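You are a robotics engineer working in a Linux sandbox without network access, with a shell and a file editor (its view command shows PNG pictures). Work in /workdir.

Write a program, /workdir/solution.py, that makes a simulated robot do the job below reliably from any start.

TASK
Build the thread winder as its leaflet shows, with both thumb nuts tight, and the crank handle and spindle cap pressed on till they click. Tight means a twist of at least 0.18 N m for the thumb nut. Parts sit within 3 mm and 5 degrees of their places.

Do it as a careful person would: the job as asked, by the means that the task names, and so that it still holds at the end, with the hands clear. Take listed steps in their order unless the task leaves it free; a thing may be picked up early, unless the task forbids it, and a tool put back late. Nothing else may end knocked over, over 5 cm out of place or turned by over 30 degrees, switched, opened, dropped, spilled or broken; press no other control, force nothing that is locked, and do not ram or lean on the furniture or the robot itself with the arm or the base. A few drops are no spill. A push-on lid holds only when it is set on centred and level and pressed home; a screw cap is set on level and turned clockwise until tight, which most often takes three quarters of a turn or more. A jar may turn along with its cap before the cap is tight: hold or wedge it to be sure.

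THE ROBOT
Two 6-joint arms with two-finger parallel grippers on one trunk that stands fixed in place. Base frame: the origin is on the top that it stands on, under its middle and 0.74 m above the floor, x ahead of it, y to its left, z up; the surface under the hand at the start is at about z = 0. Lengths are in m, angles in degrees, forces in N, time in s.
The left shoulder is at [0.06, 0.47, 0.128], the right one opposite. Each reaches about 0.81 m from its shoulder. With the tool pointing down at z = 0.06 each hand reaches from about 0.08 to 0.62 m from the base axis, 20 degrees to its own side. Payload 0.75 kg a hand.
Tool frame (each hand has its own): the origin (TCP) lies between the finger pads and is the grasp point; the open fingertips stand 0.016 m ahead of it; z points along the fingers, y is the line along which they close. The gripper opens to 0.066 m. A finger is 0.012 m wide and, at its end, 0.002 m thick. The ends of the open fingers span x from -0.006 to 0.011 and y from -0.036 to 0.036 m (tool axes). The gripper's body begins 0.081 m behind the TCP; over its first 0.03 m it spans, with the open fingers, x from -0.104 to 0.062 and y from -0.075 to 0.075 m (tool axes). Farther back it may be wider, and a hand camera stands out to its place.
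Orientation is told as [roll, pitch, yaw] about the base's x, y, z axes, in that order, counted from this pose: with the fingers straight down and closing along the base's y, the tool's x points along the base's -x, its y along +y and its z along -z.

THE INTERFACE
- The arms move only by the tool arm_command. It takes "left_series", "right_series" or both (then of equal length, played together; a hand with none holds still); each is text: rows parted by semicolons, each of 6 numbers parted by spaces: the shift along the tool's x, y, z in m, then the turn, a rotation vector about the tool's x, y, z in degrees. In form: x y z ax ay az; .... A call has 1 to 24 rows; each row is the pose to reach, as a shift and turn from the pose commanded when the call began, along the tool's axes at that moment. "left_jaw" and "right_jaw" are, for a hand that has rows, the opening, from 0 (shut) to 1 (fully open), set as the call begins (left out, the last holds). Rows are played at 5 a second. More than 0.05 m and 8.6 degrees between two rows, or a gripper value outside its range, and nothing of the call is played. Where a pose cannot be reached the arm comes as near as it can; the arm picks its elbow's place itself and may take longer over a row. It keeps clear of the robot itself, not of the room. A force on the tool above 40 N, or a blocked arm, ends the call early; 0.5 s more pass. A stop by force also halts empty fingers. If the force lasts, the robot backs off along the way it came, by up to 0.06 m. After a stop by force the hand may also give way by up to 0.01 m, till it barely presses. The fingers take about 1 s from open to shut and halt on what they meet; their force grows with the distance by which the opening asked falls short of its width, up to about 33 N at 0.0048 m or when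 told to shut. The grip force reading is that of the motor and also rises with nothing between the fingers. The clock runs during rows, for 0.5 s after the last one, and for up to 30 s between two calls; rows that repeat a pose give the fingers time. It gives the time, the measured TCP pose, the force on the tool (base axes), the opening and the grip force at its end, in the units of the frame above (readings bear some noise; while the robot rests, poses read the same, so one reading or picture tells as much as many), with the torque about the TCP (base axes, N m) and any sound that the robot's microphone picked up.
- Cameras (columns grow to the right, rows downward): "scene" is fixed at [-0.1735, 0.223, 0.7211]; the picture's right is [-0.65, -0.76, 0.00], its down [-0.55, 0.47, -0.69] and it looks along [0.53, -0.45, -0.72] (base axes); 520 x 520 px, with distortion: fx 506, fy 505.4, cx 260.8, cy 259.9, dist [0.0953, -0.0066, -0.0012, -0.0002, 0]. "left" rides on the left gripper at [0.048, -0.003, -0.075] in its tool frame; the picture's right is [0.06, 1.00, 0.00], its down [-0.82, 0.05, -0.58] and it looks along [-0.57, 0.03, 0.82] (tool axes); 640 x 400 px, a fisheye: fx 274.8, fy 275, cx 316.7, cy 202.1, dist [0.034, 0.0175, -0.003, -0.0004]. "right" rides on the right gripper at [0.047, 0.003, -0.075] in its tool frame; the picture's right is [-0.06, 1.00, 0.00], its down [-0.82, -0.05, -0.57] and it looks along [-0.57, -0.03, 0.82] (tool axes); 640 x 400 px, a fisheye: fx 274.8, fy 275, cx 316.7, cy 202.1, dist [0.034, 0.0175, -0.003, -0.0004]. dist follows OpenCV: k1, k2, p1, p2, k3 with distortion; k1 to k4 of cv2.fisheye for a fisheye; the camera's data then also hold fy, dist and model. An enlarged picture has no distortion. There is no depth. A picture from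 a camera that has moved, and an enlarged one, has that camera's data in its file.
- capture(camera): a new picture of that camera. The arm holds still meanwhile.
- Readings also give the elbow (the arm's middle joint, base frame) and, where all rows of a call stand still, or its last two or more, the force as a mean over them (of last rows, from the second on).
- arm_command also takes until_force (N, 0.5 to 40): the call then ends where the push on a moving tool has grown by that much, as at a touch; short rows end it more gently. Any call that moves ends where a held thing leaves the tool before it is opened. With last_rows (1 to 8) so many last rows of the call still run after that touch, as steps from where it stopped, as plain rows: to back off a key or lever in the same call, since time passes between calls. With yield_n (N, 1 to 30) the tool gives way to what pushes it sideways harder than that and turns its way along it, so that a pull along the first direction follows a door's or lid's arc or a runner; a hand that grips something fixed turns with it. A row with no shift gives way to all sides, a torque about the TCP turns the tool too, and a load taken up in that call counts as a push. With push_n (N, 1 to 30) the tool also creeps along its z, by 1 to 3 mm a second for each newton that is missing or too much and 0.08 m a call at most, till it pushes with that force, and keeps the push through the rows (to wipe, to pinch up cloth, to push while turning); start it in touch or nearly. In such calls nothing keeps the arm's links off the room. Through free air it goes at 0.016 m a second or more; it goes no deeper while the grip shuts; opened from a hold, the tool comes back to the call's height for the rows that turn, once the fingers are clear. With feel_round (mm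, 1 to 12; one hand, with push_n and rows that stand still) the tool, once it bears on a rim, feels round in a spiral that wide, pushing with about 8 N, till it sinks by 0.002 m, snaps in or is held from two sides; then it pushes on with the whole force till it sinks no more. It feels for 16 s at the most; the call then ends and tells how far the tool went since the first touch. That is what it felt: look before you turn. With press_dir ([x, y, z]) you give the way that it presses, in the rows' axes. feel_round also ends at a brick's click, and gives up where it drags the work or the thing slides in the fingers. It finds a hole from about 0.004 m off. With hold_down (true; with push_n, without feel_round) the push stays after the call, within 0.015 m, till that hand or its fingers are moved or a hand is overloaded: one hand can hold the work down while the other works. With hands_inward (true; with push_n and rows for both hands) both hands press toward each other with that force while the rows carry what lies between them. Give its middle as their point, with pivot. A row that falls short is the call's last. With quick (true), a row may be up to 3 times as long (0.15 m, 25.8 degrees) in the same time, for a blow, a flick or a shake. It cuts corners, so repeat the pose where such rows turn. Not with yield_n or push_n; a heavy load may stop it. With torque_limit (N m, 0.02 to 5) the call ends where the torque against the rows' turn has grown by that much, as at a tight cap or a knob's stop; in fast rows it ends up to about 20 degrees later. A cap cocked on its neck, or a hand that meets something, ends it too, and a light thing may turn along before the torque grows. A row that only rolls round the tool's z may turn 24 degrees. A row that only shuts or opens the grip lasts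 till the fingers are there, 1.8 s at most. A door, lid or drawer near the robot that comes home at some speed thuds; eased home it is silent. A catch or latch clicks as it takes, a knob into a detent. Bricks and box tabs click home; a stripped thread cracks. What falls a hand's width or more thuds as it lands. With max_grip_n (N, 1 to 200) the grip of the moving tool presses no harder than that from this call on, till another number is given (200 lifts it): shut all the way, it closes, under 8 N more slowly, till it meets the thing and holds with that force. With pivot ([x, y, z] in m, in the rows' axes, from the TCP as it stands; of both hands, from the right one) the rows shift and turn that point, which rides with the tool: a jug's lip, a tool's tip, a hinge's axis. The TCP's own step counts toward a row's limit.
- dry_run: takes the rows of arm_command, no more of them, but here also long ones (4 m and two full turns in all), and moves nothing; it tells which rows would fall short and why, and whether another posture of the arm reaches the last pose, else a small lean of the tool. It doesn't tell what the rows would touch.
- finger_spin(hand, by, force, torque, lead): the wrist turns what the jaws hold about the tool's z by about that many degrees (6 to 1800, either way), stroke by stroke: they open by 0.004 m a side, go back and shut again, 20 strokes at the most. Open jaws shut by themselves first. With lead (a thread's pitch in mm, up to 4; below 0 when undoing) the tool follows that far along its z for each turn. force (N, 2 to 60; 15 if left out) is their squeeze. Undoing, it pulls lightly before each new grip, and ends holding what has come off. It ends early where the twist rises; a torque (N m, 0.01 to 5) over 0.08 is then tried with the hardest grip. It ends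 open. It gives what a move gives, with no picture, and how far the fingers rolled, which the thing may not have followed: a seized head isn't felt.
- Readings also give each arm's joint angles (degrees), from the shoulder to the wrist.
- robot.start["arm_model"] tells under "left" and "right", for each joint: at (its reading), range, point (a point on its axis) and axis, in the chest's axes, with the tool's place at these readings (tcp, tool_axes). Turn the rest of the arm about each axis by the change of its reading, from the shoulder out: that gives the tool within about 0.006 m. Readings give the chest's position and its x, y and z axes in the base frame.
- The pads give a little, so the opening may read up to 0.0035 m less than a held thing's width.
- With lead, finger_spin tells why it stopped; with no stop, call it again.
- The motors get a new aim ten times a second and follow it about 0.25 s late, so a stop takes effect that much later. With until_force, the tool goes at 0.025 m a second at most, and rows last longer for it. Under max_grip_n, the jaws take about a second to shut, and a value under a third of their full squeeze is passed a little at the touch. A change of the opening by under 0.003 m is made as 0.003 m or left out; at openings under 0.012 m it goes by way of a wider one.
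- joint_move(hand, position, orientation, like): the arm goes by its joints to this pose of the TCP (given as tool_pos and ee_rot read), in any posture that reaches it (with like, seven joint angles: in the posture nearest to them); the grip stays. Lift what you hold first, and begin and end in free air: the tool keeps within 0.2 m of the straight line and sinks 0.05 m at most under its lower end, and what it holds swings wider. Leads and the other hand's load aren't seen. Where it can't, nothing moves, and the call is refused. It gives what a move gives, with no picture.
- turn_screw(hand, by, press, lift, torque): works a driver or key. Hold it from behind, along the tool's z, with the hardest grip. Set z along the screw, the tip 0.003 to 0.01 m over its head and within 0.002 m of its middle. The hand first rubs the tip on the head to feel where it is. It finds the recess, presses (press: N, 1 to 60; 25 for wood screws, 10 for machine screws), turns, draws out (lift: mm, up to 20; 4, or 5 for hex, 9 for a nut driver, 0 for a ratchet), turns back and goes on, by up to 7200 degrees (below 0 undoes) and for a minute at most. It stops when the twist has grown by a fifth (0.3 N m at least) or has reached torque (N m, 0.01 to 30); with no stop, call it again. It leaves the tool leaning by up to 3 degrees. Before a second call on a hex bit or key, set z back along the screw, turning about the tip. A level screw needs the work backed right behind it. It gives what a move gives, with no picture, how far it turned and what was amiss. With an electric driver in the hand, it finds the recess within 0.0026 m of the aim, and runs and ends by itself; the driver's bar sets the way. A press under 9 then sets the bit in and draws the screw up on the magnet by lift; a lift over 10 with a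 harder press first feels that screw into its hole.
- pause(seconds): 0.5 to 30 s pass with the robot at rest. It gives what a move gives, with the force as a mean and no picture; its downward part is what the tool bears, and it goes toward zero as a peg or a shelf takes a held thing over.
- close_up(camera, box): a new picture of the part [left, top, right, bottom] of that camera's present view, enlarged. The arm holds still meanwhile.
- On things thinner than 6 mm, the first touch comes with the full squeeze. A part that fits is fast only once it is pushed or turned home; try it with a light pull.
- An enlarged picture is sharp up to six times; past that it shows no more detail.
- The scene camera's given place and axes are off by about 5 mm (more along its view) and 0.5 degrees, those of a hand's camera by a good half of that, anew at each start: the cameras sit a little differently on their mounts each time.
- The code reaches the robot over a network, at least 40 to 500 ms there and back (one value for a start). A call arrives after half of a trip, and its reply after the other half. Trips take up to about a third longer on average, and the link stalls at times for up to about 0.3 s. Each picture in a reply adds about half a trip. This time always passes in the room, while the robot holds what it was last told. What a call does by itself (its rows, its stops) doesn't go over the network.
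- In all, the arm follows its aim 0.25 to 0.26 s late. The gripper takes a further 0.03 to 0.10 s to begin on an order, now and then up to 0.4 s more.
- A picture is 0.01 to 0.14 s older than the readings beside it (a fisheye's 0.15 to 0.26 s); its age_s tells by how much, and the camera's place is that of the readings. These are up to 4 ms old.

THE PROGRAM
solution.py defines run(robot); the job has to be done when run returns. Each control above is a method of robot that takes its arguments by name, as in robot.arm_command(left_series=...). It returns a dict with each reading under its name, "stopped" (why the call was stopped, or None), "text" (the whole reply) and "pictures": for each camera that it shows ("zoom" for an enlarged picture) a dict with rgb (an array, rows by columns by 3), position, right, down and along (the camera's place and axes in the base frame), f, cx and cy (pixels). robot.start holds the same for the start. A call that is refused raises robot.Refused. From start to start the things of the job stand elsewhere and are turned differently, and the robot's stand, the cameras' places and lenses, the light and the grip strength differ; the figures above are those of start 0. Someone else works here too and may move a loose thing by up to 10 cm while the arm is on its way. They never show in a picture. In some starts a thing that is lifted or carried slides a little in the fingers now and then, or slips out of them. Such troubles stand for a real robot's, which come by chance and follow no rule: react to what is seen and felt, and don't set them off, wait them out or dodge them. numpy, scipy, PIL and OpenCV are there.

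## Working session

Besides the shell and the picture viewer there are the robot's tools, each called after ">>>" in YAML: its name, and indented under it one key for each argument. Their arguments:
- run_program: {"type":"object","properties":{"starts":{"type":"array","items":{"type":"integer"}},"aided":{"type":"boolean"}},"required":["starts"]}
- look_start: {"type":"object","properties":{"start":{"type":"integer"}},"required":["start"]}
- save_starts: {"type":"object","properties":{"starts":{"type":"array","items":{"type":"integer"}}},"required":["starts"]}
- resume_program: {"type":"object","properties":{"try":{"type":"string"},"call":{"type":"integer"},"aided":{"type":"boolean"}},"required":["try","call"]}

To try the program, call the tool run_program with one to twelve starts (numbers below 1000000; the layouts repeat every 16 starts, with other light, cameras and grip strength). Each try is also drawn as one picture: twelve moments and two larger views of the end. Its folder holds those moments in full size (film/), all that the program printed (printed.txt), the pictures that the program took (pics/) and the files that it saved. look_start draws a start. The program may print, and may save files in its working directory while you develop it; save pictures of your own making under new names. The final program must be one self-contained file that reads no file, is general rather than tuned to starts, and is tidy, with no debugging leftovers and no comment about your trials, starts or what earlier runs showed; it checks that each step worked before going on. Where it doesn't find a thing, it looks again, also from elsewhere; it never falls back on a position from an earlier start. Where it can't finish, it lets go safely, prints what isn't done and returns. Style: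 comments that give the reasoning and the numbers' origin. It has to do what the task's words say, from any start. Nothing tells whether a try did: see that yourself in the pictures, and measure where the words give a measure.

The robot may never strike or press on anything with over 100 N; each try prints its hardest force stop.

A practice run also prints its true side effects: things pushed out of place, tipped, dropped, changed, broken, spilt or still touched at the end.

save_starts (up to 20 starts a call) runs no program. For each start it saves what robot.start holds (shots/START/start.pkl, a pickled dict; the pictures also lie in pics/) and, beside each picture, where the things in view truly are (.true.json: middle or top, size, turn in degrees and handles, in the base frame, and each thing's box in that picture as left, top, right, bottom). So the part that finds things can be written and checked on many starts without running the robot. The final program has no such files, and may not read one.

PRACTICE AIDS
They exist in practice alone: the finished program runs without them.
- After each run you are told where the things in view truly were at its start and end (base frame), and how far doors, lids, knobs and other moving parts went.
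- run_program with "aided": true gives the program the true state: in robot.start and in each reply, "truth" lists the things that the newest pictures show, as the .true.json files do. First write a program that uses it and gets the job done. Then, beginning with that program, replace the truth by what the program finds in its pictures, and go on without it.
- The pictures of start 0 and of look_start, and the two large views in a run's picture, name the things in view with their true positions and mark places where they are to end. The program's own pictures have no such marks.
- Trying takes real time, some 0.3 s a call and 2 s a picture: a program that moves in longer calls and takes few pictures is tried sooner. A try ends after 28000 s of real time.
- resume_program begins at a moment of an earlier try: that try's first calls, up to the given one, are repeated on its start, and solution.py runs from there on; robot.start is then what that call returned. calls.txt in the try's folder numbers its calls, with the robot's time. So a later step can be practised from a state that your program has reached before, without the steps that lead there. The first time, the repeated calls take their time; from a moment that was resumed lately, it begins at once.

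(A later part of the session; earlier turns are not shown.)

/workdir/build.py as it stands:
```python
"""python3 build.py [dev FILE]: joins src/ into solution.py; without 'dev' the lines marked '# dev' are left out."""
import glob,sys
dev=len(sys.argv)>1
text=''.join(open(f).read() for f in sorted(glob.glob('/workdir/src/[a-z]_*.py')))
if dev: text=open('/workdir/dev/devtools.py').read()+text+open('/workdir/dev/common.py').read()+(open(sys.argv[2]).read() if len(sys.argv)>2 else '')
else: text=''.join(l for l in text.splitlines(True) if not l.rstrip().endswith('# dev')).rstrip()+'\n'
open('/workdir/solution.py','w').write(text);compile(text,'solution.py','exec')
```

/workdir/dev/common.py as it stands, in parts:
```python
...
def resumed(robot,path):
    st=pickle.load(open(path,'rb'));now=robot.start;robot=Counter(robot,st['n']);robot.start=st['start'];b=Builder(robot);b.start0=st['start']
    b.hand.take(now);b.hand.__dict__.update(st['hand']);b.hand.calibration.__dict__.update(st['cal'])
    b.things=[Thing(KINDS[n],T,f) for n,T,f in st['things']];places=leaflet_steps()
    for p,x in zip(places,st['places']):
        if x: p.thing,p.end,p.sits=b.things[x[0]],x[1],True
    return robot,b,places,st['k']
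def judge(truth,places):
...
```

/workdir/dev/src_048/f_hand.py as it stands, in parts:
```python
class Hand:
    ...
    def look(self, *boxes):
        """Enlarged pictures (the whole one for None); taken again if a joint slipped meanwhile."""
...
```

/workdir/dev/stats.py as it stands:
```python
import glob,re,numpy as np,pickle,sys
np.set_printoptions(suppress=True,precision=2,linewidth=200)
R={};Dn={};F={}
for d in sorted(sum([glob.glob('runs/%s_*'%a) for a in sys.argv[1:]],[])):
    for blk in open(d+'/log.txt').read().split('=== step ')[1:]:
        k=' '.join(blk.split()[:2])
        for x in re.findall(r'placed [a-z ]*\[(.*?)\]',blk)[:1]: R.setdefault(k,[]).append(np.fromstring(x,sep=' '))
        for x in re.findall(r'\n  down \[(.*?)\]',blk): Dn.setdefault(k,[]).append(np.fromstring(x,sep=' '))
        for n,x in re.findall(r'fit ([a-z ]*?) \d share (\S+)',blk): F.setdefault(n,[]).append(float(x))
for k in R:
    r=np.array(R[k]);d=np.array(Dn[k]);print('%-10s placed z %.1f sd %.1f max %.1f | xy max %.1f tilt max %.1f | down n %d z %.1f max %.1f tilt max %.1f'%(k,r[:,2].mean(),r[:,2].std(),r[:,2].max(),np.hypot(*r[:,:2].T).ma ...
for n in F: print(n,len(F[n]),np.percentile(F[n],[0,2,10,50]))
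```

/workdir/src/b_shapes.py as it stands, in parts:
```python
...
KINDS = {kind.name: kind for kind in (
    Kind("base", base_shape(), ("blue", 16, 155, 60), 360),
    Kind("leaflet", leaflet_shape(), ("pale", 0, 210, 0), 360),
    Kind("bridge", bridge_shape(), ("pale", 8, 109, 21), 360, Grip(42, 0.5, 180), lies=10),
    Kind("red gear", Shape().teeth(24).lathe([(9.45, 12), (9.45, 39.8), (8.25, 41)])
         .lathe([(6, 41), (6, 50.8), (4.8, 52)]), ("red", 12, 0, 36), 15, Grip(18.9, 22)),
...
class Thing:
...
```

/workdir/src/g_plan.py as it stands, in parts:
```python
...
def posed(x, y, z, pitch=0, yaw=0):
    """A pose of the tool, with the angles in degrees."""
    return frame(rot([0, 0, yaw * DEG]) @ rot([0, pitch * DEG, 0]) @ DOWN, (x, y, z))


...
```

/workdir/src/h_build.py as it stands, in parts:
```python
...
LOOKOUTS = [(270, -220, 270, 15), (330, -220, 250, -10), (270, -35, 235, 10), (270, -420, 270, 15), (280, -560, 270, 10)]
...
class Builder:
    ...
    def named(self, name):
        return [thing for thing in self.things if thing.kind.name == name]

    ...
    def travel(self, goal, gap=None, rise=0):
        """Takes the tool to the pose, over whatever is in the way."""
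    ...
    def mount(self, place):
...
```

>>> run_program:
  starts: [122,130,132,133,134,135,136,137,138,139,140,141]
  aided: true

```text
start 122: the program ran to its end; ended at 1509 s after 946 calls; force stops 0; side effects: none; picture: runs/049_start122/film.png
truly, at the start (base frame, m): winder base middle [0.267, -0.218, 0.033], turned -83.0 degrees; large red gear middle [0.107, -0.067, 0.026], turned -71.0 degrees; white gear middle [0.369, 0.011, 0.006], turned -101.0 degrees; green spindle gear middle [0.44, 0.088, 0.05], turned -115.0 degrees; bridge plate middle [0.396, -0.193, 0.014], turned -90.0 degrees; spacer sleeve middle [0.441, 0.035, 0.009], turned -100.0 degrees; spacer sleeve middle [0.463, -0.071, 0.009], turned -116.0 degrees; empty yellow core middle [0.303, -0.437, 0.031], turned -66.0 degrees; thread guide middle [0.374, -0.354, 0.036], turned -121.0 degrees; tension disc middle [0.457, -0.261, 0.005], turned -81.0 degrees; tension disc middle [0.441, -0.344, 0.005], turned -55.0 degrees; teal thread spool middle [0.406, -0.513, 0.046], turned -72.0 degrees; thumb nut middle [0.456, -0.133, 0.007], turned 87.0 degrees; thumb nut middle [0.458, -0.192, 0.007], turned 98.0 degrees; crank handle middle [0.201, -0.462, 0.019], turned -123.0 degrees; spindle cap middle [0.259, -0.496, 0.008], turned 102.0 degrees
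truly, at the end (base frame, m): winder base middle [0.267, -0.218, 0.033], turned -83.0 degrees; large red gear middle [0.256, -0.135, 0.044], turned -1.0 degrees; white gear middle [0.264, -0.195, 0.024], turned 112.0 degrees; green spindle gear middle [0.269, -0.238, 0.068], turned -130.0 degrees; bridge plate middle [0.261, -0.178, 0.037], turned -83.0 degrees; spacer sleeve middle [0.249, -0.081, 0.024], turned 148.0 degrees; spacer sleeve middle [0.274, -0.275, 0.024], turned -34.0 degrees; empty yellow core middle [0.269, -0.238, 0.076], turned -43.0 degrees; thread guide middle [0.237, -0.312, 0.052], turned 98.0 degrees; tension disc middle [0.248, -0.353, 0.03], turned 122.0 degrees; tension disc middle [0.248, -0.353, 0.021], turned 119.0 degrees; teal thread spool middle [0.313, -0.337, 0.062], turned -49.0 degrees; thumb nut middle [0.249, -0.082, 0.047], turned -34.0 degrees; thumb nut middle [0.274, -0.275, 0.047], turned -62.0 degrees; crank handle middle [0.254, -0.117, 0.078], turned -84.0 degrees; spindle cap middle [0.269, -0.238, 0.116], turned 155.0 degrees
all in place

start 130: the program ran to its end; ended at 1626 s after 1031 calls; force stops 0; side effects: none; picture: runs/049_start130/film.png
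truly, at the start (base frame, m): winder base middle [0.25, -0.224, 0.033], turned -82.0 degrees; large red gear middle [0.239, 0.011, 0.026], turned -89.0 degrees; white gear middle [0.361, 0.005, 0.006], turned -87.0 degrees; green spindle gear middle [0.431, 0.036, 0.05], turned -97.0 degrees; bridge plate middle [0.38, -0.154, 0.014], turned -91.0 degrees; spacer sleeve middle [0.442, -0.032, 0.009], turned -100.0 degrees; spacer sleeve middle [0.473, -0.086, 0.009], turned -97.0 degrees; empty yellow core middle [0.316, -0.421, 0.031], turned -110.0 degrees; thread guide middle [0.34, -0.495, 0.036], turned -82.0 degrees; tension disc middle [0.395, -0.373, 0.005], turned -95.0 degrees; tension disc middle [0.432, -0.313, 0.005], turned -97.0 degrees; teal thread spool middle [0.464, -0.412, 0.046], turned -82.0 degrees; thumb nut middle [0.468, -0.125, 0.007], turned 88.0 degrees; thumb nut middle [0.457, -0.194, 0.007], turned 104.0 degrees; crank handle middle [0.197, -0.502, 0.019], turned -86.0 degrees; spindle cap middle [0.263, -0.466, 0.008], turned 91.0 degrees
truly, at the end (base frame, m): winder base middle [0.25, -0.224, 0.033], turned -81.0 degrees; large red gear middle [0.237, -0.143, 0.044], turned -29.0 degrees; white gear middle [0.247, -0.202, 0.024], turned 110.0 degrees; green spindle gear middle [0.253, -0.244, 0.068], turned -95.0 degrees; bridge plate middle [0.244, -0.184, 0.037], turned -82.0 degrees; spacer sleeve middle [0.229, -0.089, 0.024], turned 163.0 degrees; spacer sleeve middle [0.259, -0.281, 0.024], turned -89.0 degrees; empty yellow core middle [0.253, -0.244, 0.076], turned -72.0 degrees; thread guide middle [0.222, -0.32, 0.052], turned -81.0 degrees; tension disc middle [0.235, -0.36, 0.021], turned 138.0 degrees; tension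 disc middle [0.235, -0.36, 0.03], turned -164.0 degrees; teal thread spool middle [0.299, -0.343, 0.062], turned -14.0 degrees; thumb nut middle [0.259, -0.281, 0.047], turned -78.0 degrees; thumb nut middle [0.229, -0.089, 0.047], turned -31.0 degrees; crank handle middle [0.235, -0.124, 0.078], turned -81.0 degrees; spindle cap middle [0.253, -0.244, 0.116], turned 129.0 degrees
red gear: the red gear is not where it should be
all in place

start 132: the program ran to its end; ended at 1476 s after 943 calls; force stops 0; side effects: none; picture: runs/049_start132/film.png
truly, at the start (base frame, m): winder base middle [0.259, -0.235, 0.033], turned -95.0 degrees; large red gear middle [0.213, -0.01, 0.026], turned -105.0 degrees; white gear middle [0.388, 0.006, 0.006], turned -82.0 degrees; green spindle gear middle [0.469, 0.069, 0.05], turned -88.0 degrees; bridge plate middle [0.389, -0.2, 0.014], turned -86.0 degrees; spacer sleeve middle [0.453, -0.009, 0.009], turned -83.0 degrees; spacer sleeve middle [0.33, -0.028, 0.009], turned -56.0 degrees; empty yellow core middle [0.294, -0.457, 0.031], turned -91.0 degrees; thread guide middle [0.421, -0.404, 0.036], turned -55.0 degrees; tension disc middle [0.374, -0.357, 0.005], turned -105.0 degrees; tension disc middle [0.45, -0.34, 0.005], turned -96.0 degrees; teal thread spool middle [0.401, -0.487, 0.046], turned -80.0 degrees; thumb nut middle [0.453, -0.119, 0.007], turned 92.0 degrees; thumb nut middle [0.462, -0.188, 0.007], turned 88.0 degrees; crank handle middle [0.229, -0.479, 0.019], turned -70.0 degrees; spindle cap middle [0.365, -0.413, 0.008], turned 80.0 degrees
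truly, at the end (base frame, m): winder base middle [0.26, -0.235, 0.033], turned -95.0 degrees; large red gear middle [0.266, -0.153, 0.044], turned -114.0 degrees; white gear middle [0.262, -0.213, 0.024], turned 118.0 degrees; green spindle gear middle [0.258, -0.255, 0.068], turned -80.0 degrees; bridge plate middle [0.263, -0.195, 0.037], turned -95.0 degrees; spacer sleeve middle [0.255, -0.292, 0.024], turned -72.0 degrees; spacer sleeve middle [0.271, -0.098, 0.024], turned -30.0 degrees; empty yellow core middle [0.258, -0.255, 0.076], turned -35.0 degrees; thread guide middle [0.21, -0.321, 0.052], turned 86.0 degrees; tension disc middle [0.213, -0.364, 0.021], turned -123.0 degrees; tension disc middle [0.213, -0.363, 0.03], turned -40.0 degrees; teal thread spool middle [0.279, -0.361, 0.062], turned -54.0 degrees; thumb nut middle [0.271, -0.099, 0.047], turned -59.0 degrees; thumb nut middle [0.255, -0.293, 0.047], turned -8.0 degrees; crank handle middle [0.269, -0.134, 0.078], turned -97.0 degrees; spindle cap middle [0.258, -0.255, 0.116], turned 106.0 degrees
all in place

start 133: the program ran to its end; ended at 1816 s after 1035 calls; force stops 0; side effects: none; picture: runs/049_start133/film.png
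truly, at the start (base frame, m): winder base middle [0.238, -0.232, 0.033], turned -95.0 degrees; large red gear middle [0.231, 0.021, 0.026], turned -97.0 degrees; white gear middle [0.389, -0.024, 0.006], turned -114.0 degrees; green spindle gear middle [0.373, 0.077, 0.05], turned -86.0 degrees; bridge plate middle [0.372, -0.196, 0.014], turned -92.0 degrees; spacer sleeve middle [0.461, -0.011, 0.009], turned -93.0 degrees; spacer sleeve middle [0.323, 0.022, 0.009], turned -103.0 degrees; empty yellow core middle [0.256, -0.452, 0.031], turned -92.0 degrees; thread guide middle [0.353, -0.374, 0.036], turned -102.0 degrees; tension disc middle [0.44, -0.289, 0.005], turned -81.0 degrees; tension disc middle [0.383, -0.458, 0.005], turned -112.0 degrees; teal thread spool middle [0.411, -0.403, 0.046], turned -93.0 degrees; thumb nut middle [0.459, -0.131, 0.007], turned 92.0 degrees; thumb nut middle [0.448, -0.219, 0.007], turned 93.0 degrees; crank handle middle [0.186, -0.486, 0.019], turned -117.0 degrees; spindle cap middle [0.3, -0.507, 0.008], turned 79.0 degrees
truly, at the end (base frame, m): winder base middle [0.238, -0.233, 0.033], turned -95.0 degrees; large red gear middle [0.245, -0.15, 0.044], turned -103.0 degrees; white gear middle [0.24, -0.21, 0.024], turned 97.0 degrees; green spindle gear middle [0.236, -0.252, 0.068], turned -108.0 degrees; bridge plate middle [0.241, -0.192, 0.037], turned -95.0 degrees; spacer sleeve middle [0.233, -0.29, 0.024], turned -22.0 degrees; spacer sleeve middle [0.25, -0.097, 0.024], turned -79.0 degrees; empty yellow core middle [0.236, -0.252, 0.076], turned -36.0 degrees; thread guide middle [0.188, -0.318, 0.052], turned -96.0 degrees; tension disc middle [0.191, -0.361, 0.03], turned 65.0 degrees; tension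 disc middle [0.191, -0.361, 0.021], turned 155.0 degrees; teal thread spool middle [0.257, -0.359, 0.062], turned -83.0 degrees; thumb nut middle [0.233, -0.29, 0.047], turned -9.0 degrees; thumb nut middle [0.249, -0.096, 0.047], turned -153.0 degrees; crank handle middle [0.246, -0.132, 0.078], turned -94.0 degrees; spindle cap middle [0.236, -0.252, 0.116], turned 150.0 degrees
all in place

start 134: the program ran to its end; ended at 1937 s after 965 calls; force stops 0; side effects: none; picture: runs/049_start134/film.png
truly, at the start (base frame, m): winder base middle [0.231, -0.203, 0.033], turned -85.0 degrees; large red gear middle [0.151, 0.032, 0.026], turned -123.0 degrees; white gear middle [0.28, 0.025, 0.006], turned -119.0 degrees; green spindle gear middle [0.435, 0.04, 0.05], turned -94.0 degrees; bridge plate middle [0.374, -0.184, 0.014], turned -102.0 degrees; spacer sleeve middle [0.346, 0.045, 0.009], turned -96.0 degrees; spacer sleeve middle [0.431, -0.034, 0.009], turned -112.0 degrees; empty yellow core middle [0.317, -0.399, 0.031], turned -97.0 degrees; thread guide middle [0.338, -0.446, 0.036], turned -77.0 degrees; tension disc middle [0.463, -0.259, 0.005], turned -92.0 degrees; tension disc middle [0.374, -0.392, 0.005], turned -104.0 degrees; teal thread spool middle [0.438, -0.442, 0.046], turned -123.0 degrees; thumb nut middle [0.462, -0.142, 0.007], turned 88.0 degrees; thumb nut middle [0.448, -0.211, 0.007], turned 96.0 degrees; crank handle middle [0.191, -0.436, 0.019], turned -101.0 degrees; spindle cap middle [0.264, -0.438, 0.008], turned 64.0 degrees
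truly, at the end (base frame, m): winder base middle [0.231, -0.204, 0.033], turned -85.0 degrees; large red gear middle [0.224, -0.121, 0.044], turned -62.0 degrees; white gear middle [0.229, -0.181, 0.024], turned 84.0 degrees; green spindle gear middle [0.232, -0.223, 0.068], turned -99.0 degrees; bridge plate middle [0.227, -0.164, 0.037], turned -85.0 degrees; spacer sleeve middle [0.219, -0.067, 0.024], turned 148.0 degrees; spacer sleeve middle [0.235, -0.261, 0.024], turned -82.0 degrees; empty yellow core middle [0.233, -0.223, 0.076], turned -3.0 degrees; thread guide middle [0.197, -0.297, 0.052], turned -84.0 degrees; tension disc middle [0.206, -0.338, 0.03], turned 89.0 degrees; tension disc middle [0.206, -0.338, 0.021], turned 141.0 degrees; teal thread spool middle [0.271, -0.324, 0.062], turned -88.0 degrees; thumb nut middle [0.235, -0.261, 0.047], turned -6.0 degrees; thumb nut middle [0.219, -0.067, 0.047], turned -122.0 degrees; crank handle middle [0.223, -0.103, 0.078], turned -86.0 degrees; spindle cap middle [0.232, -0.223, 0.116], turned 114.0 degrees
spool [-2.2 -1.5  0. ] yaw 0

start 135: the program ran to its end; ended at 1471 s after 926 calls; force stops 0; side effects: none; picture: runs/049_start135/film.png
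truly, at the start (base frame, m): winder base middle [0.221, -0.215, 0.033], turned -75.0 degrees; large red gear middle [0.196, 0.023, 0.026], turned -99.0 degrees; white gear middle [0.336, 0.014, 0.006], turned -100.0 degrees; green spindle gear middle [0.446, 0.086, 0.05], turned -78.0 degrees; bridge plate middle [0.385, -0.201, 0.014], turned -99.0 degrees; spacer sleeve middle [0.433, -0.039, 0.009], turned -102.0 degrees; spacer sleeve middle [0.396, -0.051, 0.009], turned -99.0 degrees; empty yellow core middle [0.414, -0.406, 0.031], turned -93.0 degrees; thread guide middle [0.339, -0.451, 0.036], turned -107.0 degrees; tension disc middle [0.395, -0.347, 0.005], turned -113.0 degrees; tension disc middle [0.463, -0.389, 0.005], turned -82.0 degrees; teal thread spool middle [0.43, -0.473, 0.046], turned -95.0 degrees; thumb nut middle [0.456, -0.149, 0.007], turned 75.0 degrees; thumb nut middle [0.46, -0.206, 0.007], turned 76.0 degrees; crank handle middle [0.226, -0.44, 0.019], turned -76.0 degrees; spindle cap middle [0.296, -0.492, 0.008], turned 86.0 degrees
truly, at the end (base frame, m): winder base middle [0.221, -0.215, 0.033], turned -75.0 degrees; large red gear middle [0.2, -0.135, 0.044], turned -113.0 degrees; white gear middle [0.215, -0.193, 0.024], turned 116.0 degrees; green spindle gear middle [0.226, -0.234, 0.068], turned -62.0 degrees; bridge plate middle [0.211, -0.176, 0.037], turned -75.0 degrees; spacer sleeve middle [0.236, -0.27, 0.024], turned -73.0 degrees; spacer sleeve middle [0.187, -0.082, 0.024], turned -40.0 degrees; empty yellow core middle [0.226, -0.234, 0.076], turned -109.0 degrees; thread guide middle [0.203, -0.313, 0.052], turned -75.0 degrees; tension disc middle [0.22, -0.351, 0.021], turned -144.0 degrees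; tension disc middle [0.22, -0.352, 0.03], turned 157.0 degrees; teal thread spool middle [0.281, -0.327, 0.062], turned -70.0 degrees; thumb nut middle [0.186, -0.082, 0.047], turned -55.0 degrees; thumb nut middle [0.236, -0.271, 0.047], turned 67.0 degrees; crank handle middle [0.196, -0.117, 0.078], turned -76.0 degrees; spindle cap middle [0.226, -0.234, 0.116], turned 56.0 degrees
all in place

start 136: the program ran to its end; ended at 1530 s after 931 calls; force stops 0; side effects: none; picture: runs/049_start136/film.png
truly, at the start (base frame, m): winder base middle [0.238, -0.214, 0.033], turned -70.0 degrees; large red gear middle [0.139, 0.012, 0.026], turned -92.0 degrees; white gear middle [0.302, 0.047, 0.006], turned -60.0 degrees; green spindle gear middle [0.49, 0.041, 0.05], turned -93.0 degrees; bridge plate middle [0.394, -0.193, 0.014], turned -92.0 degrees; spacer sleeve middle [0.395, 0.042, 0.009], turned -117.0 degrees; spacer sleeve middle [0.376, -0.026, 0.009], turned -126.0 degrees; empty yellow core middle [0.369, -0.469, 0.031], turned -71.0 degrees; thread guide middle [0.345, -0.418, 0.036], turned -119.0 degrees; tension disc middle [0.39, -0.357, 0.005], turned -76.0 degrees; tension disc middle [0.456, -0.347, 0.005], turned -89.0 degrees; teal thread spool middle [0.429, -0.468, 0.046], turned -61.0 degrees; thumb nut middle [0.46, -0.133, 0.007], turned 84.0 degrees; thumb nut middle [0.455, -0.232, 0.007], turned 79.0 degrees; crank handle middle [0.211, -0.46, 0.019], turned -52.0 degrees; spindle cap middle [0.388, -0.402, 0.008], turned 85.0 degrees
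truly, at the end (base frame, m): winder base middle [0.238, -0.214, 0.033], turned -70.0 degrees; large red gear middle [0.209, -0.136, 0.044], turned -2.0 degrees; white gear middle [0.23, -0.192, 0.024], turned 167.0 degrees; green spindle gear middle [0.245, -0.232, 0.068], turned -55.0 degrees; bridge plate middle [0.224, -0.177, 0.037], turned -70.0 degrees; spacer sleeve middle [0.258, -0.268, 0.024], turned -68.0 degrees; spacer sleeve middle [0.19, -0.086, 0.024], turned -75.0 degrees; empty yellow core middle [0.244, -0.232, 0.076], turned 175.0 degrees; thread guide middle [0.23, -0.313, 0.052], turned -69.0 degrees; tension disc middle [0.251, -0.35, 0.021], turned -100.0 degrees; tension disc middle [0.25, -0.35, 0.03], turned -158.0 degrees; teal thread spool middle [0.31, -0.32, 0.062], turned -25.0 degrees; thumb nut middle [0.258, -0.268, 0.047], turned -19.0 degrees; thumb nut middle [0.19, -0.085, 0.047], turned -46.0 degrees; crank handle middle [0.202, -0.119, 0.078], turned -69.0 degrees; spindle cap middle [0.245, -0.232, 0.116], turned 107.0 degrees
all in place

start 137: the program ran to its end; ended at 1787 s after 1004 calls; force stops 0; side effects: none; picture: runs/049_start137/film.png
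truly, at the start (base frame, m): winder base middle [0.25, -0.213, 0.033], turned -91.0 degrees; large red gear middle [0.217, 0.026, 0.026], turned -108.0 degrees; white gear middle [0.322, 0.019, 0.006], turned -67.0 degrees; green spindle gear middle [0.396, 0.057, 0.05], turned -92.0 degrees; bridge plate middle [0.37, -0.182, 0.014], turned -83.0 degrees; spacer sleeve middle [0.462, -0.019, 0.009], turned -73.0 degrees; spacer sleeve middle [0.459, -0.085, 0.009], turned -85.0 degrees; empty yellow core middle [0.332, -0.475, 0.031], turned -56.0 degrees; thread guide middle [0.352, -0.334, 0.036], turned -81.0 degrees; tension disc middle [0.437, -0.279, 0.005], turned -95.0 degrees; tension disc middle [0.39, -0.448, 0.005], turned -79.0 degrees; teal thread spool middle [0.397, -0.392, 0.046], turned -83.0 degrees; thumb nut middle [0.439, -0.137, 0.007], turned 110.0 degrees; thumb nut middle [0.452, -0.201, 0.007], turned 71.0 degrees; crank handle middle [0.234, -0.471, 0.019], turned -79.0 degrees; spindle cap middle [0.281, -0.5, 0.008], turned 96.0 degrees
truly, at the end (base frame, m): winder base middle [0.25, -0.213, 0.033], turned -91.0 degrees; large red gear middle [0.251, -0.13, 0.044], turned -113.0 degrees; white gear middle [0.251, -0.191, 0.024], turned 145.0 degrees; green spindle gear middle [0.25, -0.233, 0.068], turned -105.0 degrees; bridge plate middle [0.251, -0.173, 0.037], turned -91.0 degrees; spacer sleeve middle [0.25, -0.271, 0.024], turned 0.0 degrees; spacer sleeve middle [0.252, -0.077, 0.024], turned -176.0 degrees; empty yellow core middle [0.251, -0.233, 0.076], turned 3.0 degrees; thread guide middle [0.208, -0.303, 0.052], turned 90.0 degrees; tension disc middle [0.213, -0.345, 0.03], turned 174.0 degrees; tension disc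 middle [0.213, -0.345, 0.021], turned 161.0 degrees; teal thread spool middle [0.279, -0.337, 0.062], turned -69.0 degrees; thumb nut middle [0.252, -0.076, 0.047], turned 50.0 degrees; thumb nut middle [0.25, -0.271, 0.047], turned 106.0 degrees; crank handle middle [0.251, -0.112, 0.078], turned -90.0 degrees; spindle cap middle [0.25, -0.233, 0.116], turned 171.0 degrees
thumb nut: the thumb nut is not where it should be
all in place

start 138: the program ran to its end; ended at 1672 s after 992 calls; force stops 0; side effects: none; picture: runs/049_start138/film.png
truly, at the start (base frame, m): winder base middle [0.267, -0.218, 0.033], turned -83.0 degrees; large red gear middle [0.107, -0.067, 0.026], turned -71.0 degrees; white gear middle [0.369, 0.011, 0.006], turned -101.0 degrees; green spindle gear middle [0.44, 0.088, 0.05], turned -115.0 degrees; bridge plate middle [0.396, -0.193, 0.014], turned -90.0 degrees; spacer sleeve middle [0.441, 0.035, 0.009], turned -100.0 degrees; spacer sleeve middle [0.463, -0.071, 0.009], turned -116.0 degrees; empty yellow core middle [0.303, -0.437, 0.031], turned -66.0 degrees; thread guide middle [0.374, -0.354, 0.036], turned -121.0 degrees; tension disc middle [0.457, -0.261, 0.005], turned -81.0 degrees; tension disc middle [0.441, -0.344, 0.005], turned -55.0 degrees; teal thread spool middle [0.406, -0.513, 0.046], turned -72.0 degrees; thumb nut middle [0.456, -0.133, 0.007], turned 87.0 degrees; thumb nut middle [0.458, -0.192, 0.007], turned 98.0 degrees; crank handle middle [0.201, -0.462, 0.019], turned -123.0 degrees; spindle cap middle [0.259, -0.496, 0.008], turned 102.0 degrees
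truly, at the end (base frame, m): winder base middle [0.266, -0.218, 0.033], turned -82.0 degrees; large red gear middle [0.255, -0.136, 0.044], turned 0.0 degrees; white gear middle [0.263, -0.195, 0.024], turned 109.0 degrees; green spindle gear middle [0.268, -0.238, 0.068], turned -130.0 degrees; bridge plate middle [0.26, -0.179, 0.037], turned -83.0 degrees; spacer sleeve middle [0.248, -0.082, 0.024], turned 148.0 degrees; spacer sleeve middle [0.274, -0.275, 0.024], turned -33.0 degrees; empty yellow core middle [0.269, -0.238, 0.076], turned -28.0 degrees; thread guide middle [0.236, -0.313, 0.052], turned 98.0 degrees; tension disc middle [0.248, -0.354, 0.03], turned 122.0 degrees; tension disc middle [0.248, -0.354, 0.021], turned 118.0 degrees; teal thread spool middle [0.312, -0.337, 0.062], turned -49.0 degrees; thumb nut middle [0.248, -0.082, 0.047], turned -31.0 degrees; thumb nut middle [0.273, -0.275, 0.047], turned -45.0 degrees; crank handle middle [0.253, -0.118, 0.078], turned -83.0 degrees; spindle cap middle [0.268, -0.238, 0.116], turned 155.0 degrees
thread guide: the thread guide slipped out of the fingers
all in place

start 139: the program ran to its end; ended at 1659 s after 905 calls; force stops 0; side effects: none; picture: runs/049_start139/film.png
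truly, at the start (base frame, m): winder base middle [0.224, -0.249, 0.033], turned -94.0 degrees; large red gear middle [0.162, -0.01, 0.026], turned -79.0 degrees; white gear middle [0.342, 0.007, 0.006], turned -105.0 degrees; green spindle gear middle [0.454, 0.081, 0.05], turned -82.0 degrees; bridge plate middle [0.366, -0.233, 0.014], turned -94.0 degrees; spacer sleeve middle [0.462, 0.006, 0.009], turned -56.0 degrees; spacer sleeve middle [0.414, -0.066, 0.009], turned -125.0 degrees; empty yellow core middle [0.258, -0.447, 0.031], turned -85.0 degrees; thread guide middle [0.424, -0.389, 0.036], turned -68.0 degrees; tension disc middle [0.446, -0.234, 0.005], turned -105.0 degrees; tension disc middle [0.353, -0.421, 0.005], turned -83.0 degrees; teal thread spool middle [0.333, -0.514, 0.046], turned -81.0 degrees; thumb nut middle [0.332, -0.07, 0.007], turned 98.0 degrees; thumb nut middle [0.429, -0.164, 0.007], turned 98.0 degrees; crank handle middle [0.207, -0.478, 0.019], turned -103.0 degrees; spindle cap middle [0.196, -0.541, 0.008], turned 61.0 degrees
truly, at the end (base frame, m): winder base middle [0.224, -0.249, 0.033], turned -94.0 degrees; large red gear middle [0.229, -0.166, 0.044], turned -131.0 degrees; white gear middle [0.225, -0.227, 0.024], turned 97.0 degrees; green spindle gear middle [0.223, -0.269, 0.068], turned -79.0 degrees; bridge plate middle [0.227, -0.209, 0.037], turned -94.0 degrees; spacer sleeve middle [0.22, -0.306, 0.024], turned -46.0 degrees; spacer sleeve middle [0.233, -0.112, 0.024], turned -100.0 degrees; empty yellow core middle [0.223, -0.268, 0.076], turned -30.0 degrees; thread guide middle [0.176, -0.336, 0.052], turned 86.0 degrees; tension disc middle [0.179, -0.378, 0.03], turned -155.0 degrees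; tension disc middle [0.179, -0.378, 0.021], turned -73.0 degrees; teal thread spool middle [0.245, -0.375, 0.062], turned -41.0 degrees; thumb nut middle [0.233, -0.112, 0.047], turned 50.0 degrees; thumb nut middle [0.22, -0.306, 0.047], turned -9.0 degrees; crank handle middle [0.231, -0.148, 0.078], turned -94.0 degrees; spindle cap middle [0.223, -0.269, 0.116], turned 145.0 degrees
all in place

start 140: the program ran to its end; ended at 1645 s after 1085 calls; force stops 0; side effects: none; picture: runs/049_start140/film.png
truly, at the start (base frame, m): winder base middle [0.266, -0.23, 0.033], turned -94.0 degrees; large red gear middle [0.241, -0.007, 0.026], turned -88.0 degrees; white gear middle [0.389, -0.047, 0.006], turned -110.0 degrees; green spindle gear middle [0.49, 0.038, 0.05], turned -101.0 degrees; bridge plate middle [0.378, -0.206, 0.014], turned -90.0 degrees; spacer sleeve middle [0.427, 0.042, 0.009], turned -68.0 degrees; spacer sleeve middle [0.379, 0.024, 0.009], turned -102.0 degrees; empty yellow core middle [0.267, -0.425, 0.031], turned -62.0 degrees; thread guide middle [0.409, -0.416, 0.036], turned -82.0 degrees; tension disc middle [0.456, -0.273, 0.005], turned -86.0 degrees; tension disc middle [0.454, -0.409, 0.005], turned -111.0 degrees; teal thread spool middle [0.368, -0.529, 0.046], turned -53.0 degrees; thumb nut middle [0.44, -0.152, 0.007], turned 74.0 degrees; thumb nut middle [0.46, -0.214, 0.007], turned 92.0 degrees; crank handle middle [0.21, -0.443, 0.019], turned -111.0 degrees; spindle cap middle [0.32, -0.458, 0.008], turned 103.0 degrees
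truly, at the end (base frame, m): winder base middle [0.266, -0.23, 0.033], turned -94.0 degrees; large red gear middle [0.271, -0.147, 0.044], turned -85.0 degrees; white gear middle [0.267, -0.207, 0.024], turned 97.0 degrees; green spindle gear middle [0.265, -0.25, 0.068], turned -109.0 degrees; bridge plate middle [0.268, -0.19, 0.037], turned -94.0 degrees; spacer sleeve middle [0.262, -0.287, 0.024], turned -65.0 degrees; spacer sleeve middle [0.275, -0.094, 0.024], turned 78.0 degrees; empty yellow core middle [0.265, -0.25, 0.076], turned -36.0 degrees; thread guide middle [0.218, -0.317, 0.052], turned 87.0 degrees; tension disc middle [0.222, -0.359, 0.03], turned 106.0 degrees; tension disc middle [0.221, -0.359, 0.021], turned 35.0 degrees; teal thread spool middle [0.288, -0.355, 0.062], turned -11.0 degrees; thumb nut middle [0.275, -0.093, 0.047], turned -68.0 degrees; thumb nut middle [0.262, -0.287, 0.047], turned -8.0 degrees; crank handle middle [0.273, -0.129, 0.078], turned -95.0 degrees; spindle cap middle [0.265, -0.25, 0.116], turned 144.0 degrees
all in place

start 141: the program ran to its end; ended at 1763 s after 998 calls; force stops 0; side effects: none; picture: runs/049_start141/film.png
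truly, at the start (base frame, m): winder base middle [0.238, -0.231, 0.033], turned -71.0 degrees; large red gear middle [0.166, 0.026, 0.026], turned -108.0 degrees; white gear middle [0.36, -0.019, 0.006], turned -83.0 degrees; green spindle gear middle [0.474, 0.068, 0.05], turned -108.0 degrees; bridge plate middle [0.39, -0.185, 0.014], turned -90.0 degrees; spacer sleeve middle [0.356, 0.064, 0.009], turned -107.0 degrees; spacer sleeve middle [0.417, -0.026, 0.009], turned -87.0 degrees; empty yellow core middle [0.282, -0.432, 0.031], turned -65.0 degrees; thread guide middle [0.458, -0.405, 0.036], turned -102.0 degrees; tension disc middle [0.456, -0.28, 0.005], turned -92.0 degrees; tension disc middle [0.343, -0.469, 0.005], turned -123.0 degrees; teal thread spool middle [0.419, -0.482, 0.046], turned -94.0 degrees; thumb nut middle [0.462, -0.157, 0.007], turned 85.0 degrees; thumb nut middle [0.408, -0.326, 0.007], turned 73.0 degrees; crank handle middle [0.203, -0.469, 0.019], turned -88.0 degrees; spindle cap middle [0.376, -0.415, 0.008], turned 77.0 degrees
truly, at the end (base frame, m): winder base middle [0.238, -0.231, 0.033], turned -71.0 degrees; large red gear middle [0.212, -0.153, 0.044], turned -109.0 degrees; white gear middle [0.231, -0.21, 0.024], turned -150.0 degrees; green spindle gear middle [0.244, -0.25, 0.068], turned -85.0 degrees; bridge plate middle [0.225, -0.194, 0.037], turned -72.0 degrees; spacer sleeve middle [0.194, -0.101, 0.024], turned 152.0 degrees; spacer sleeve middle [0.256, -0.286, 0.024], turned -25.0 degrees; empty yellow core middle [0.245, -0.25, 0.076], turned -32.0 degrees; thread guide middle [0.227, -0.33, 0.052], turned 109.0 degrees; tension disc middle [0.246, -0.368, 0.03], turned 107.0 degrees;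 tension disc middle [0.246, -0.368, 0.021], turned -150.0 degrees; teal thread spool middle [0.306, -0.339, 0.062], turned -61.0 degrees; thumb nut middle [0.256, -0.286, 0.047], turned -2.0 degrees; thumb nut middle [0.194, -0.102, 0.047], turned 133.0 degrees; crank handle middle [0.206, -0.135, 0.078], turned -72.0 degrees; spindle cap middle [0.244, -0.25, 0.116], turned 140.0 degrees
red gear: the red gear is not where it should be
all in place
```

```bash
cd /workdir; cat > dev/r3.py <<'E'
def run(robot):
    robot,b,places,k0=resumed(robot,'/workdir/runs/048_start122/state5.pkl')
    robot.n=269;robot.builder=b
    br=b.named('bridge')[0]; b.things.remove(br); b.things.append(Thing(KINDS['rest'],br.pose))
    robot.busy='bridge'
    b.mount(places[5])
    b.travel(posed(*LOOKOUTS[0]),66,150);b.hand.look(None)
    print(judge(robot.truth,places[:6]))
E
python3 build.py dev dev/r3.py; sed -n 266,271p runs/048_start122/calls.txt; python3 dev/stats.py 049 | tail -20
```

```text
266 422.7 s arm_command
267 424.4 s arm_command
268 425.8 s arm_command
269 429.3 s arm_command
270 430.3 s arm_command
271 432.1 s arm_command
8 core     placed z 0.7 sd 0.6 max 1.7 | xy max 1.6 tilt max 0.8 | down n 12 z 0.6 max 2.5 tilt max 1.0
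9 crank    placed z 1.9 sd 0.5 max 2.8 | xy max 1.0 tilt max 3.9 | down n 12 z 1.8 max 3.8 tilt max 5.9
10 cap     placed z 1.7 sd 0.7 max 2.8 | xy max 1.3 tilt max 1.0 | down n 12 z 1.6 max 2.8 tilt max 3.4
11 tension placed z 0.7 sd 0.5 max 1.5 | xy max 0.6 tilt max 0.8 | down n 12 z 0.2 max 0.7 tilt max 1.1
12 tension placed z 1.1 sd 0.4 max 1.8 | xy max 0.5 tilt max 0.5 | down n 12 z 0.4 max 1.1 tilt max 0.5
13 thread  placed z 2.2 sd 0.6 max 3.3 | xy max 1.5 tilt max 1.2 | down n 12 z 1.4 max 1.8 tilt max 0.7
14 spool   placed z 1.4 sd 1.1 max 3.1 | xy max 2.0 tilt max 0.8 | down n 12 z 1.3 max 2.4 tilt max 0.9
red gear 63 [0.19 0.73 0.77 0.86]
base 418 [0.5  0.65 0.72 0.82]
green gear 75 [0.43 0.64 0.73 0.83]
white gear 48 [0.53 0.6  0.67 0.8 ]
sleeve 143 [0.31 0.66 0.76 0.85]
bridge 52 [0.85 0.85 0.88 0.98]
thumb nut 137 [0.12 0.76 0.79 0.85]
core 48 [0.82 0.82 0.84 0.89]
crank 64 [0.35 0.4  0.7  0.86]
cap 61 [0.78 0.8  0.86 0.9 ]
tension disc 96 [0.73 0.75 0.81 0.9 ]
thread guide 50 [0.65 0.66 0.7  0.75]
spool 49 [0.38 0.58 0.62 0.72]
```

>>> resume_program:
  try: "048_start122"
  call: 269
  aided: true

```text
start 122: the program ran to its end; ended at 543 s after 68 calls; force stops 0; side effects: none; picture: runs/050_start122/film.png
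truly, at the start (base frame, m): winder base middle [0.267, -0.218, 0.033], turned -83.0 degrees; large red gear middle [0.107, -0.067, 0.026], turned -71.0 degrees; white gear middle [0.369, 0.011, 0.006], turned -101.0 degrees; green spindle gear middle [0.44, 0.088, 0.05], turned -115.0 degrees; bridge plate middle [0.396, -0.193, 0.014], turned -90.0 degrees; spacer sleeve middle [0.441, 0.035, 0.009], turned -100.0 degrees; spacer sleeve middle [0.463, -0.071, 0.009], turned -116.0 degrees; empty yellow core middle [0.303, -0.437, 0.031], turned -66.0 degrees; thread guide middle [0.374, -0.354, 0.036], turned -121.0 degrees; tension disc middle [0.457, -0.261, 0.005], turned -81.0 degrees; tension disc middle [0.441, -0.344, 0.005], turned -55.0 degrees; teal thread spool middle [0.406, -0.513, 0.046], turned -72.0 degrees; thumb nut middle [0.456, -0.133, 0.007], turned 87.0 degrees; thumb nut middle [0.458, -0.192, 0.007], turned 98.0 degrees; crank handle middle [0.201, -0.462, 0.019], turned -123.0 degrees; spindle cap middle [0.259, -0.496, 0.008], turned 102.0 degrees
truly, at the end (base frame, m): winder base middle [0.267, -0.218, 0.033], turned -83.0 degrees; large red gear middle [0.256, -0.136, 0.044], turned 0.0 degrees; white gear middle [0.264, -0.195, 0.024], turned 87.0 degrees; green spindle gear middle [0.269, -0.237, 0.068], turned -127.0 degrees; bridge plate middle [0.262, -0.178, 0.037], turned -83.0 degrees; spacer sleeve middle [0.25, -0.081, 0.025], turned 148.0 degrees; spacer sleeve middle [0.275, -0.274, 0.025], turned -33.0 degrees; empty yellow core middle [0.303, -0.437, 0.031], turned -66.0 degrees; thread guide middle [0.374, -0.354, 0.036], turned -121.0 degrees; tension disc middle [0.458, -0.261, 0.005], turned -81.0 degrees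; tension disc middle [0.441, -0.344, 0.005], turned -55.0 degrees; teal thread spool middle [0.406, -0.513, 0.046], turned -72.0 degrees; thumb nut middle [0.456, -0.133, 0.007], turned 87.0 degrees; thumb nut middle [0.458, -0.192, 0.007], turned 98.0 degrees; crank handle middle [0.201, -0.462, 0.019], turned -123.0 degrees; spindle cap middle [0.259, -0.496, 0.008], turned 102.0 degrees
bridge: no bridge is to be seen
all in place
```

```bash
cd /workdir; sed -n '/survey/,$p' runs/050_start122/log.txt | cut -c1-170 | head -40
```

```text
  survey: missing [] [('rest', 396.0, -187.0), ('leaflet', 496.0, -174.0), ('bridge', 355.0, -170.0), ('spool', 412.0, -507.0), ('core', 306.0, -433.0), ('crank', 194.0, 
  choose bridge score -5.4 grip,pitch,turn,end,src,dst [ 1.    0.    0.    0.    2.27 13.31] at [ 354.98 -170.      0.12]
    route rise 0 spare 4.0 ends [65.06 19.78]
      play 24 t 503.5 F [4.2, 4.3, 0.6] gap 46.6 off [ 0.13  0.04 -0.33 -0.17  0.03 -0.45] 
    fit bridge 1 share 0.99 n 200 moved [-0.58  0.35  0.08 -0.15 -0.29 -0.16] sd [0.2  0.12 0.5  0.49 0.32 0.13]
    snap 2 bridge
      play 3 t 506.0 F [-3.3, -3.8, -1.6] gap 46.6 off [ 0.03 -0.32  0.25  0.02 -0.12 -0.3 ] 
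      play 6 t 507.7 F [-1.6, -1.7, -0.2] gap 46.6 off [ 0.   -0.16  0.04  0.13  0.03  0.23] 
    settle [0.54] sag [ 0.    0.86  0.64  0.   -0.03 -0.02]
      play 1 t 509.2 F [1.3, 1.6, 2.3] gap 41.4 off [ 0.02 -0.12  0.04  0.05 -0.06  0.22] 
  gripped 41.4 32.8
      play 4 t 510.6 F [4.1, 3.6, -3.3] gap 41.4 off [-0.02  0.45 -0.11 -0.14  0.07 -0.04] 
    vantage 37 cost 2.22 (0, 25, 0)
    route rise 45 spare 0.1 ends [ 6.97 12.38]
      play 10 t 514.0 F [5.1, 5.0, -1.9] gap 41.4 off [-0.18  0.24 -0.04 -0.02 -0.15 -0.27] 
    fit bridge 1 share 0.89 n 207 moved [-0.04  0.   -0.08  0.04  0.01 -0.07] sd [0.17 0.12 0.3  1.07 0.24 0.11]
    snap 3 bridge
    fit base 1 share 0.79 n 364 moved [ 0.   -0.14  0.51  0.02 -0.18  0.01] sd [1.18 0.5  1.14 0.29 0.28 0.17]
    snap 4 base
      play 5 t 517.1 F [2.4, 3.0, -1.1] gap 41.4 off [-0.11 -0.18  0.09  0.04 -0.28 -0.41] 
      play 8 t 519.3 F [-2.3, -3.7, -2.1] gap 41.4 off [-0.13 -0.29  0.29  0.05 -0.09 -0.25] 
      play 3 t 520.5 F [-2.8, -5.4, -3.2] gap 41.4 off [-0.18  0.01  0.05  0.1   0.41 -0.33] 
      play 3 t 521.6 F [0.1, -0.3, -2.3] gap 41.4 off [-0.05 -0.04  0.1   0.05 -0.13 -0.07] 
    settle [1.37 2.18 0.17] sag [-0.1   0.86  0.74  0.02 -0.03 -0.34]
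      play 3 t 522.8 F [-1.6, -2.0, -2.6] gap 41.4 off [-0.    0.02 -0.1   0.13  0.07  0.26] 
    down 24.2 [-0.51 -0.07 24.52 -0.09  0.08 -0.33]
      play 3 t 524.0 F [1.5, 1.0, -2.3] gap 41.4 off [-0.01  0.11 -0.2  -0.12  0.17  0.19] 
    down 19.7 [-0.03  0.69 19.94  0.02 -0.13 -0.15]
      play 3 t 525.2 F [0.1, -1.9, -2.3] gap 41.4 off [-0.02 -0.03 -0.15 -0.06  0.18  0.18] 
    down 15.2 [ 0.01  0.49 16.05  0.04 -0.04 -0.17]
      play 3 t 526.4 F [-1.9, -2.8, -4.1] gap 41.4 off [-0.01 -0.11 -0.04 -0.09  0.01  0.33] 
    down 10.7 [-0.02  0.55 11.54  0.15  0.05 -0.3 ]
      play 3 t 527.5 F [-2.0, -3.7, -3.2] gap 41.4 off [ 0.04 -0.06 -0.12 -0.18  0.12  0.36] 
    down 6.2 [-0.08  0.55  7.1   0.15 -0.06 -0.22]
      play 3 t 528.7 F [-0.9, -1.6, -4.1] gap 41.4 off [ 0.08 -0.07 -0.08 -0.2   0.09  0.43] 
    down 1.7 [-0.1   0.35  2.48  0.16 -0.07 -0.24]
      play 3 t 529.9 F [-1.7, -1.5, 0.8] gap 41.4 off [ 0.03 -0.19 -0.37 -0.05  0.35  0.32] 
    down -2.0 [-1.09  1.01  0.8   0.18  0.12 -0.26]
    fit bridge 1 share 0.99 n 113 moved [ 0.16  0.02  0.07 -0.11 -0.06 -0.02] sd [0.59 0.12 0.35 1.14 0.31 0.11]
    snap 5 bridge
```

```bash
cd /workdir; cat src/a_geometry.py src/e_arm.py; python3 build.py; python3 -m pyflakes solution.py 2>&1 | head; awk 'length>120' solution.py | wc -l; awk '{print length}' solution.py | sort -n | tail -3; wc solution.py
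```

```text
"""Builds the thread winder in the order of its leaflet.

The arm's readings are off by degrees, while the bores leave some tenths of a millimetre, so
everything is measured with the hand's camera: edge models of the base and of the parts are fitted
to its pictures. Views of the base calibrate the joints, each part is measured again in the fingers,
and only the last centimetres are driven by the readings.

Lengths are in mm and angles in radians, unless said otherwise; a pose is a 4 x 4 matrix. A part's
origin is the middle of its underside. Sizes were measured in enlarged pictures of the parts.
"""
import cv2
import numpy as np
from numpy.linalg import inv
from scipy.spatial import ConvexHull
from scipy.spatial.transform import Rotation

DEG = np.pi / 180
UP = np.array([0.0, 0.0, 1.0])
DOWN = np.diag([-1.0, 1.0, -1.0])  # the tool's axes at zero roll, pitch and yaw


class Trouble(Exception):
    """A step that could not be done or confirmed."""


# ---------------------------------------------------------------- geometry

def frame(axes=np.eye(3), at=(0, 0, 0)):
    pose = np.eye(4)
    pose[:3, :3], pose[:3, 3] = axes, at
    return pose


def rot(vector):
    return cv2.Rodrigues(np.asarray(vector, float))[0]


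def rotvec(axes):
    return Rotation.from_matrix(axes).as_rotvec()


def twist(vector):
    return frame(rot(vector[3:]), vector[:3])


def untwist(pose):
    return np.r_[pose[:3, 3], rotvec(pose[:3, :3])]


def flat(x=0.0, y=0.0, z=0.0, yaw=0.0):
    return frame(rot([0, 0, yaw]), (x, y, z))


def apply(pose, points):
    return np.asarray(points, float) @ pose[:3, :3].T + pose[:3, 3]


def unit(vectors):
    return vectors / np.maximum(np.linalg.norm(vectors, axis=-1, keepdims=True), 1e-12)


def norm(vector):
    return float(np.linalg.norm(vector))


def yaw_of(pose):
    return np.arctan2(pose[1, 0] - pose[0, 1], pose[0, 0] + pose[1, 1])


def tilt_of(pose):
    return np.arccos(np.clip(pose[2, 2], -1, 1))


def wrap(angle, period=2 * np.pi):
    return (angle + period / 2) % period - period / 2


def nearest_rotation(matrix):
    u, _, vt = np.linalg.svd(matrix)
    return u @ vt


def ring(count, radius=1.0, z=0.0):
    angles = np.arange(count) * 2 * np.pi / count
    return np.c_[radius * np.cos(angles), radius * np.sin(angles), np.full(count, float(z))]


def corners(xs, ys, zs):
    return [(x, y, z) for x in xs for y in ys for z in zs]


def hull(points):
    """A convex solid, as rows (normal, offset) of its bounding planes."""
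    planes = ConvexHull(np.asarray(points, float)).equations
    return planes[np.unique(planes.round(6), axis=0, return_index=True)[1]]


def drum(x, y, radius, z0, z1):
    """A standing cylinder as a twelve-sided solid of about the same section."""
    sides = ring(12)
    return np.r_[np.c_[sides, -sides @ [x, y, 0] - 0.985 * radius], [[0, 0, 1, -z1], [0, 0, -1, z0]]]


def moved(solid, pose):
    normals = solid[:, :3] @ pose[:3, :3].T
    return np.c_[normals, solid[:, 3] - normals @ pose[:3, 3]]


def hidden(points, eye, solid, margin):
    """Whether the sight lines from the points to the eye cross the solid, grown by the margin."""
    a = points @ solid[:, :3].T + solid[:, 3] - margin
    b = solid[:, :3] @ eye + solid[:, 3] - margin
    cross = a / np.where(a == b, 1e-9, a - b)
    enter = np.where((a > 0) & (b <= 0), cross, 0).max(1)
    leave = np.where((a <= 0) & (b > 0), cross, 1).min(1)
    return ~((a > 0) & (b > 0)).any(1) & (enter < leave)


# ---------------------------------------------------------------- the arm

JOINTS = [0, 1, 3, 4, 5, 6]  # the third of the seven readings is no joint


class Kinematics:
    """The arm's joints as the start's model gives them."""

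    def __init__(self, start, side):
        model, chest = start["arm_model"][side], 1000 * np.array(start["chest position"])
        self.zero = DEG * np.array(model["at"])[JOINTS]
        self.limits = DEG * np.array(model["range"])[JOINTS].T
        self.axes = unit(np.array(model["axis"])[JOINTS])
        self.points = 1000 * np.array(model["point"])[JOINTS] + chest
        self.tool = frame(nearest_rotation(np.transpose(model["tool_axes"])), 1000 * np.array(model["tcp"]) + chest)

    def forward(self, joints):
        """The tool's pose and its Jacobian."""
        turn, shift, axes, points = np.eye(3), np.zeros(3), [], []
        for axis, point, angle in zip(self.axes, self.points, joints - self.zero):
            axes.append(turn @ axis)
            points.append(turn @ point + shift)
            turn = turn @ rot(axis * angle)
            shift = points[-1] - turn @ point
        pose = frame(turn, shift) @ self.tool
        return pose, np.c_[np.cross(axes, pose[:3, 3] - points), axes].T

    def solve(self, goal, joints):
        """The joint angles near the given ones that reach the goal, or None."""
        for _ in range(30):
            pose, jacobian = self.forward(joints)
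            error = np.r_[goal[:3, 3] - pose[:3, 3], rotvec(goal[:3, :3] @ pose[:3, :3].T)]
            if norm(error[:3]) < 0.002 and norm(error[3:]) < 1e-5:
                return joints
            step = np.linalg.solve(jacobian, error)
            joints = joints + step / max(1, abs(step).max() / 0.4)
        return None


class Calibration:
    """Joint offsets and the camera's mount, fitted so that all views of the base agree.

    The readings are off by degrees, but nearly all of that is one fixed offset in each joint.
    """

    def __init__(self, kinematics, mount):
        self.kinematics, self.offsets = kinematics, np.zeros(6)
        self.mount = self.finger_mount = mount
        self.bases, self.sightings = [], []

    def add(self, joints, camera, fit):
        """Takes in the base as fitted from this camera pose."""
        seen = inv(fit.pose) @ camera
        # Neighbouring edge points err alike, hence the factor; 0.3 mm and 0.08 degrees is the arm's play.
        lever = carried(fit.pose, camera)
        doubt = 8 * lever @ inv(fit.information + np.diag(spread(30, 10, 10) ** -2)) @ lever.T
        weight = inv(doubt + np.diag(spread(0.3, 0.08, 0.08) ** 2))
        self.sightings.append((joints, seen, weight, len(self.bases) - 1))
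        for _ in range(4):
            self.improve()

    def improve(self):
        # Ties to what is known beforehand: small offsets, the mount as seen at the fingers, and
        # a base that lies flat on the table.
        doubts = np.concatenate([np.full(6, 3 * DEG), spread(0.5, 0.3, 0.3)] + [spread(1e3, 0.05, 1e3, 0.5)] * len(self.bases))
        known = [self.offsets, untwist(inv(self.finger_mount) @ self.mount)]
        known += [untwist(inv(flat(b[0, 3], b[1, 3], 0, yaw_of(b))) @ b) for b in self.bases]
        normal, pull = np.diag(doubts ** -2), -np.concatenate(known) / doubts ** 2
        for joints, seen, weight, index in self.sightings:
            tool, jacobian = self.kinematics.forward(joints + self.offsets)
            camera, base = tool @ self.mount, self.bases[index]
            error = untwist(inv(camera) @ base @ seen)
            effect = np.zeros((6, len(doubts)))
            effect[:, :6] = carried(frame(at=tool[:3, 3]), camera) @ jacobian
            effect[:, 6:12] = np.eye(6)
            effect[:, 12 + 6 * index:18 + 6 * index] = -carried(base, camera)
            trust = weight / (1 + error @ weight @ error / 20)
            normal += effect.T @ trust @ effect
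            pull += effect.T @ trust @ error
        step = np.linalg.solve(normal, pull).reshape(-1, 6)
        self.offsets = self.offsets + step[0]
        self.mount = self.mount @ twist(step[1])
        self.bases = [base @ twist(change) for base, change in zip(self.bases, step[2:])]


def carried(source, target):
    """Turns a small twist of one frame into that of another frame which is fixed to it."""
    between = inv(target) @ source
    matrix = np.kron(np.eye(2), between[:3, :3])
    matrix[:3, 3:] = np.cross(between[:3, 3], between[:3, :3].T).T
    return matrix


python3.13: No module named pyflakes
10
128
132
141
 1653 10880 83869 solution.py
```

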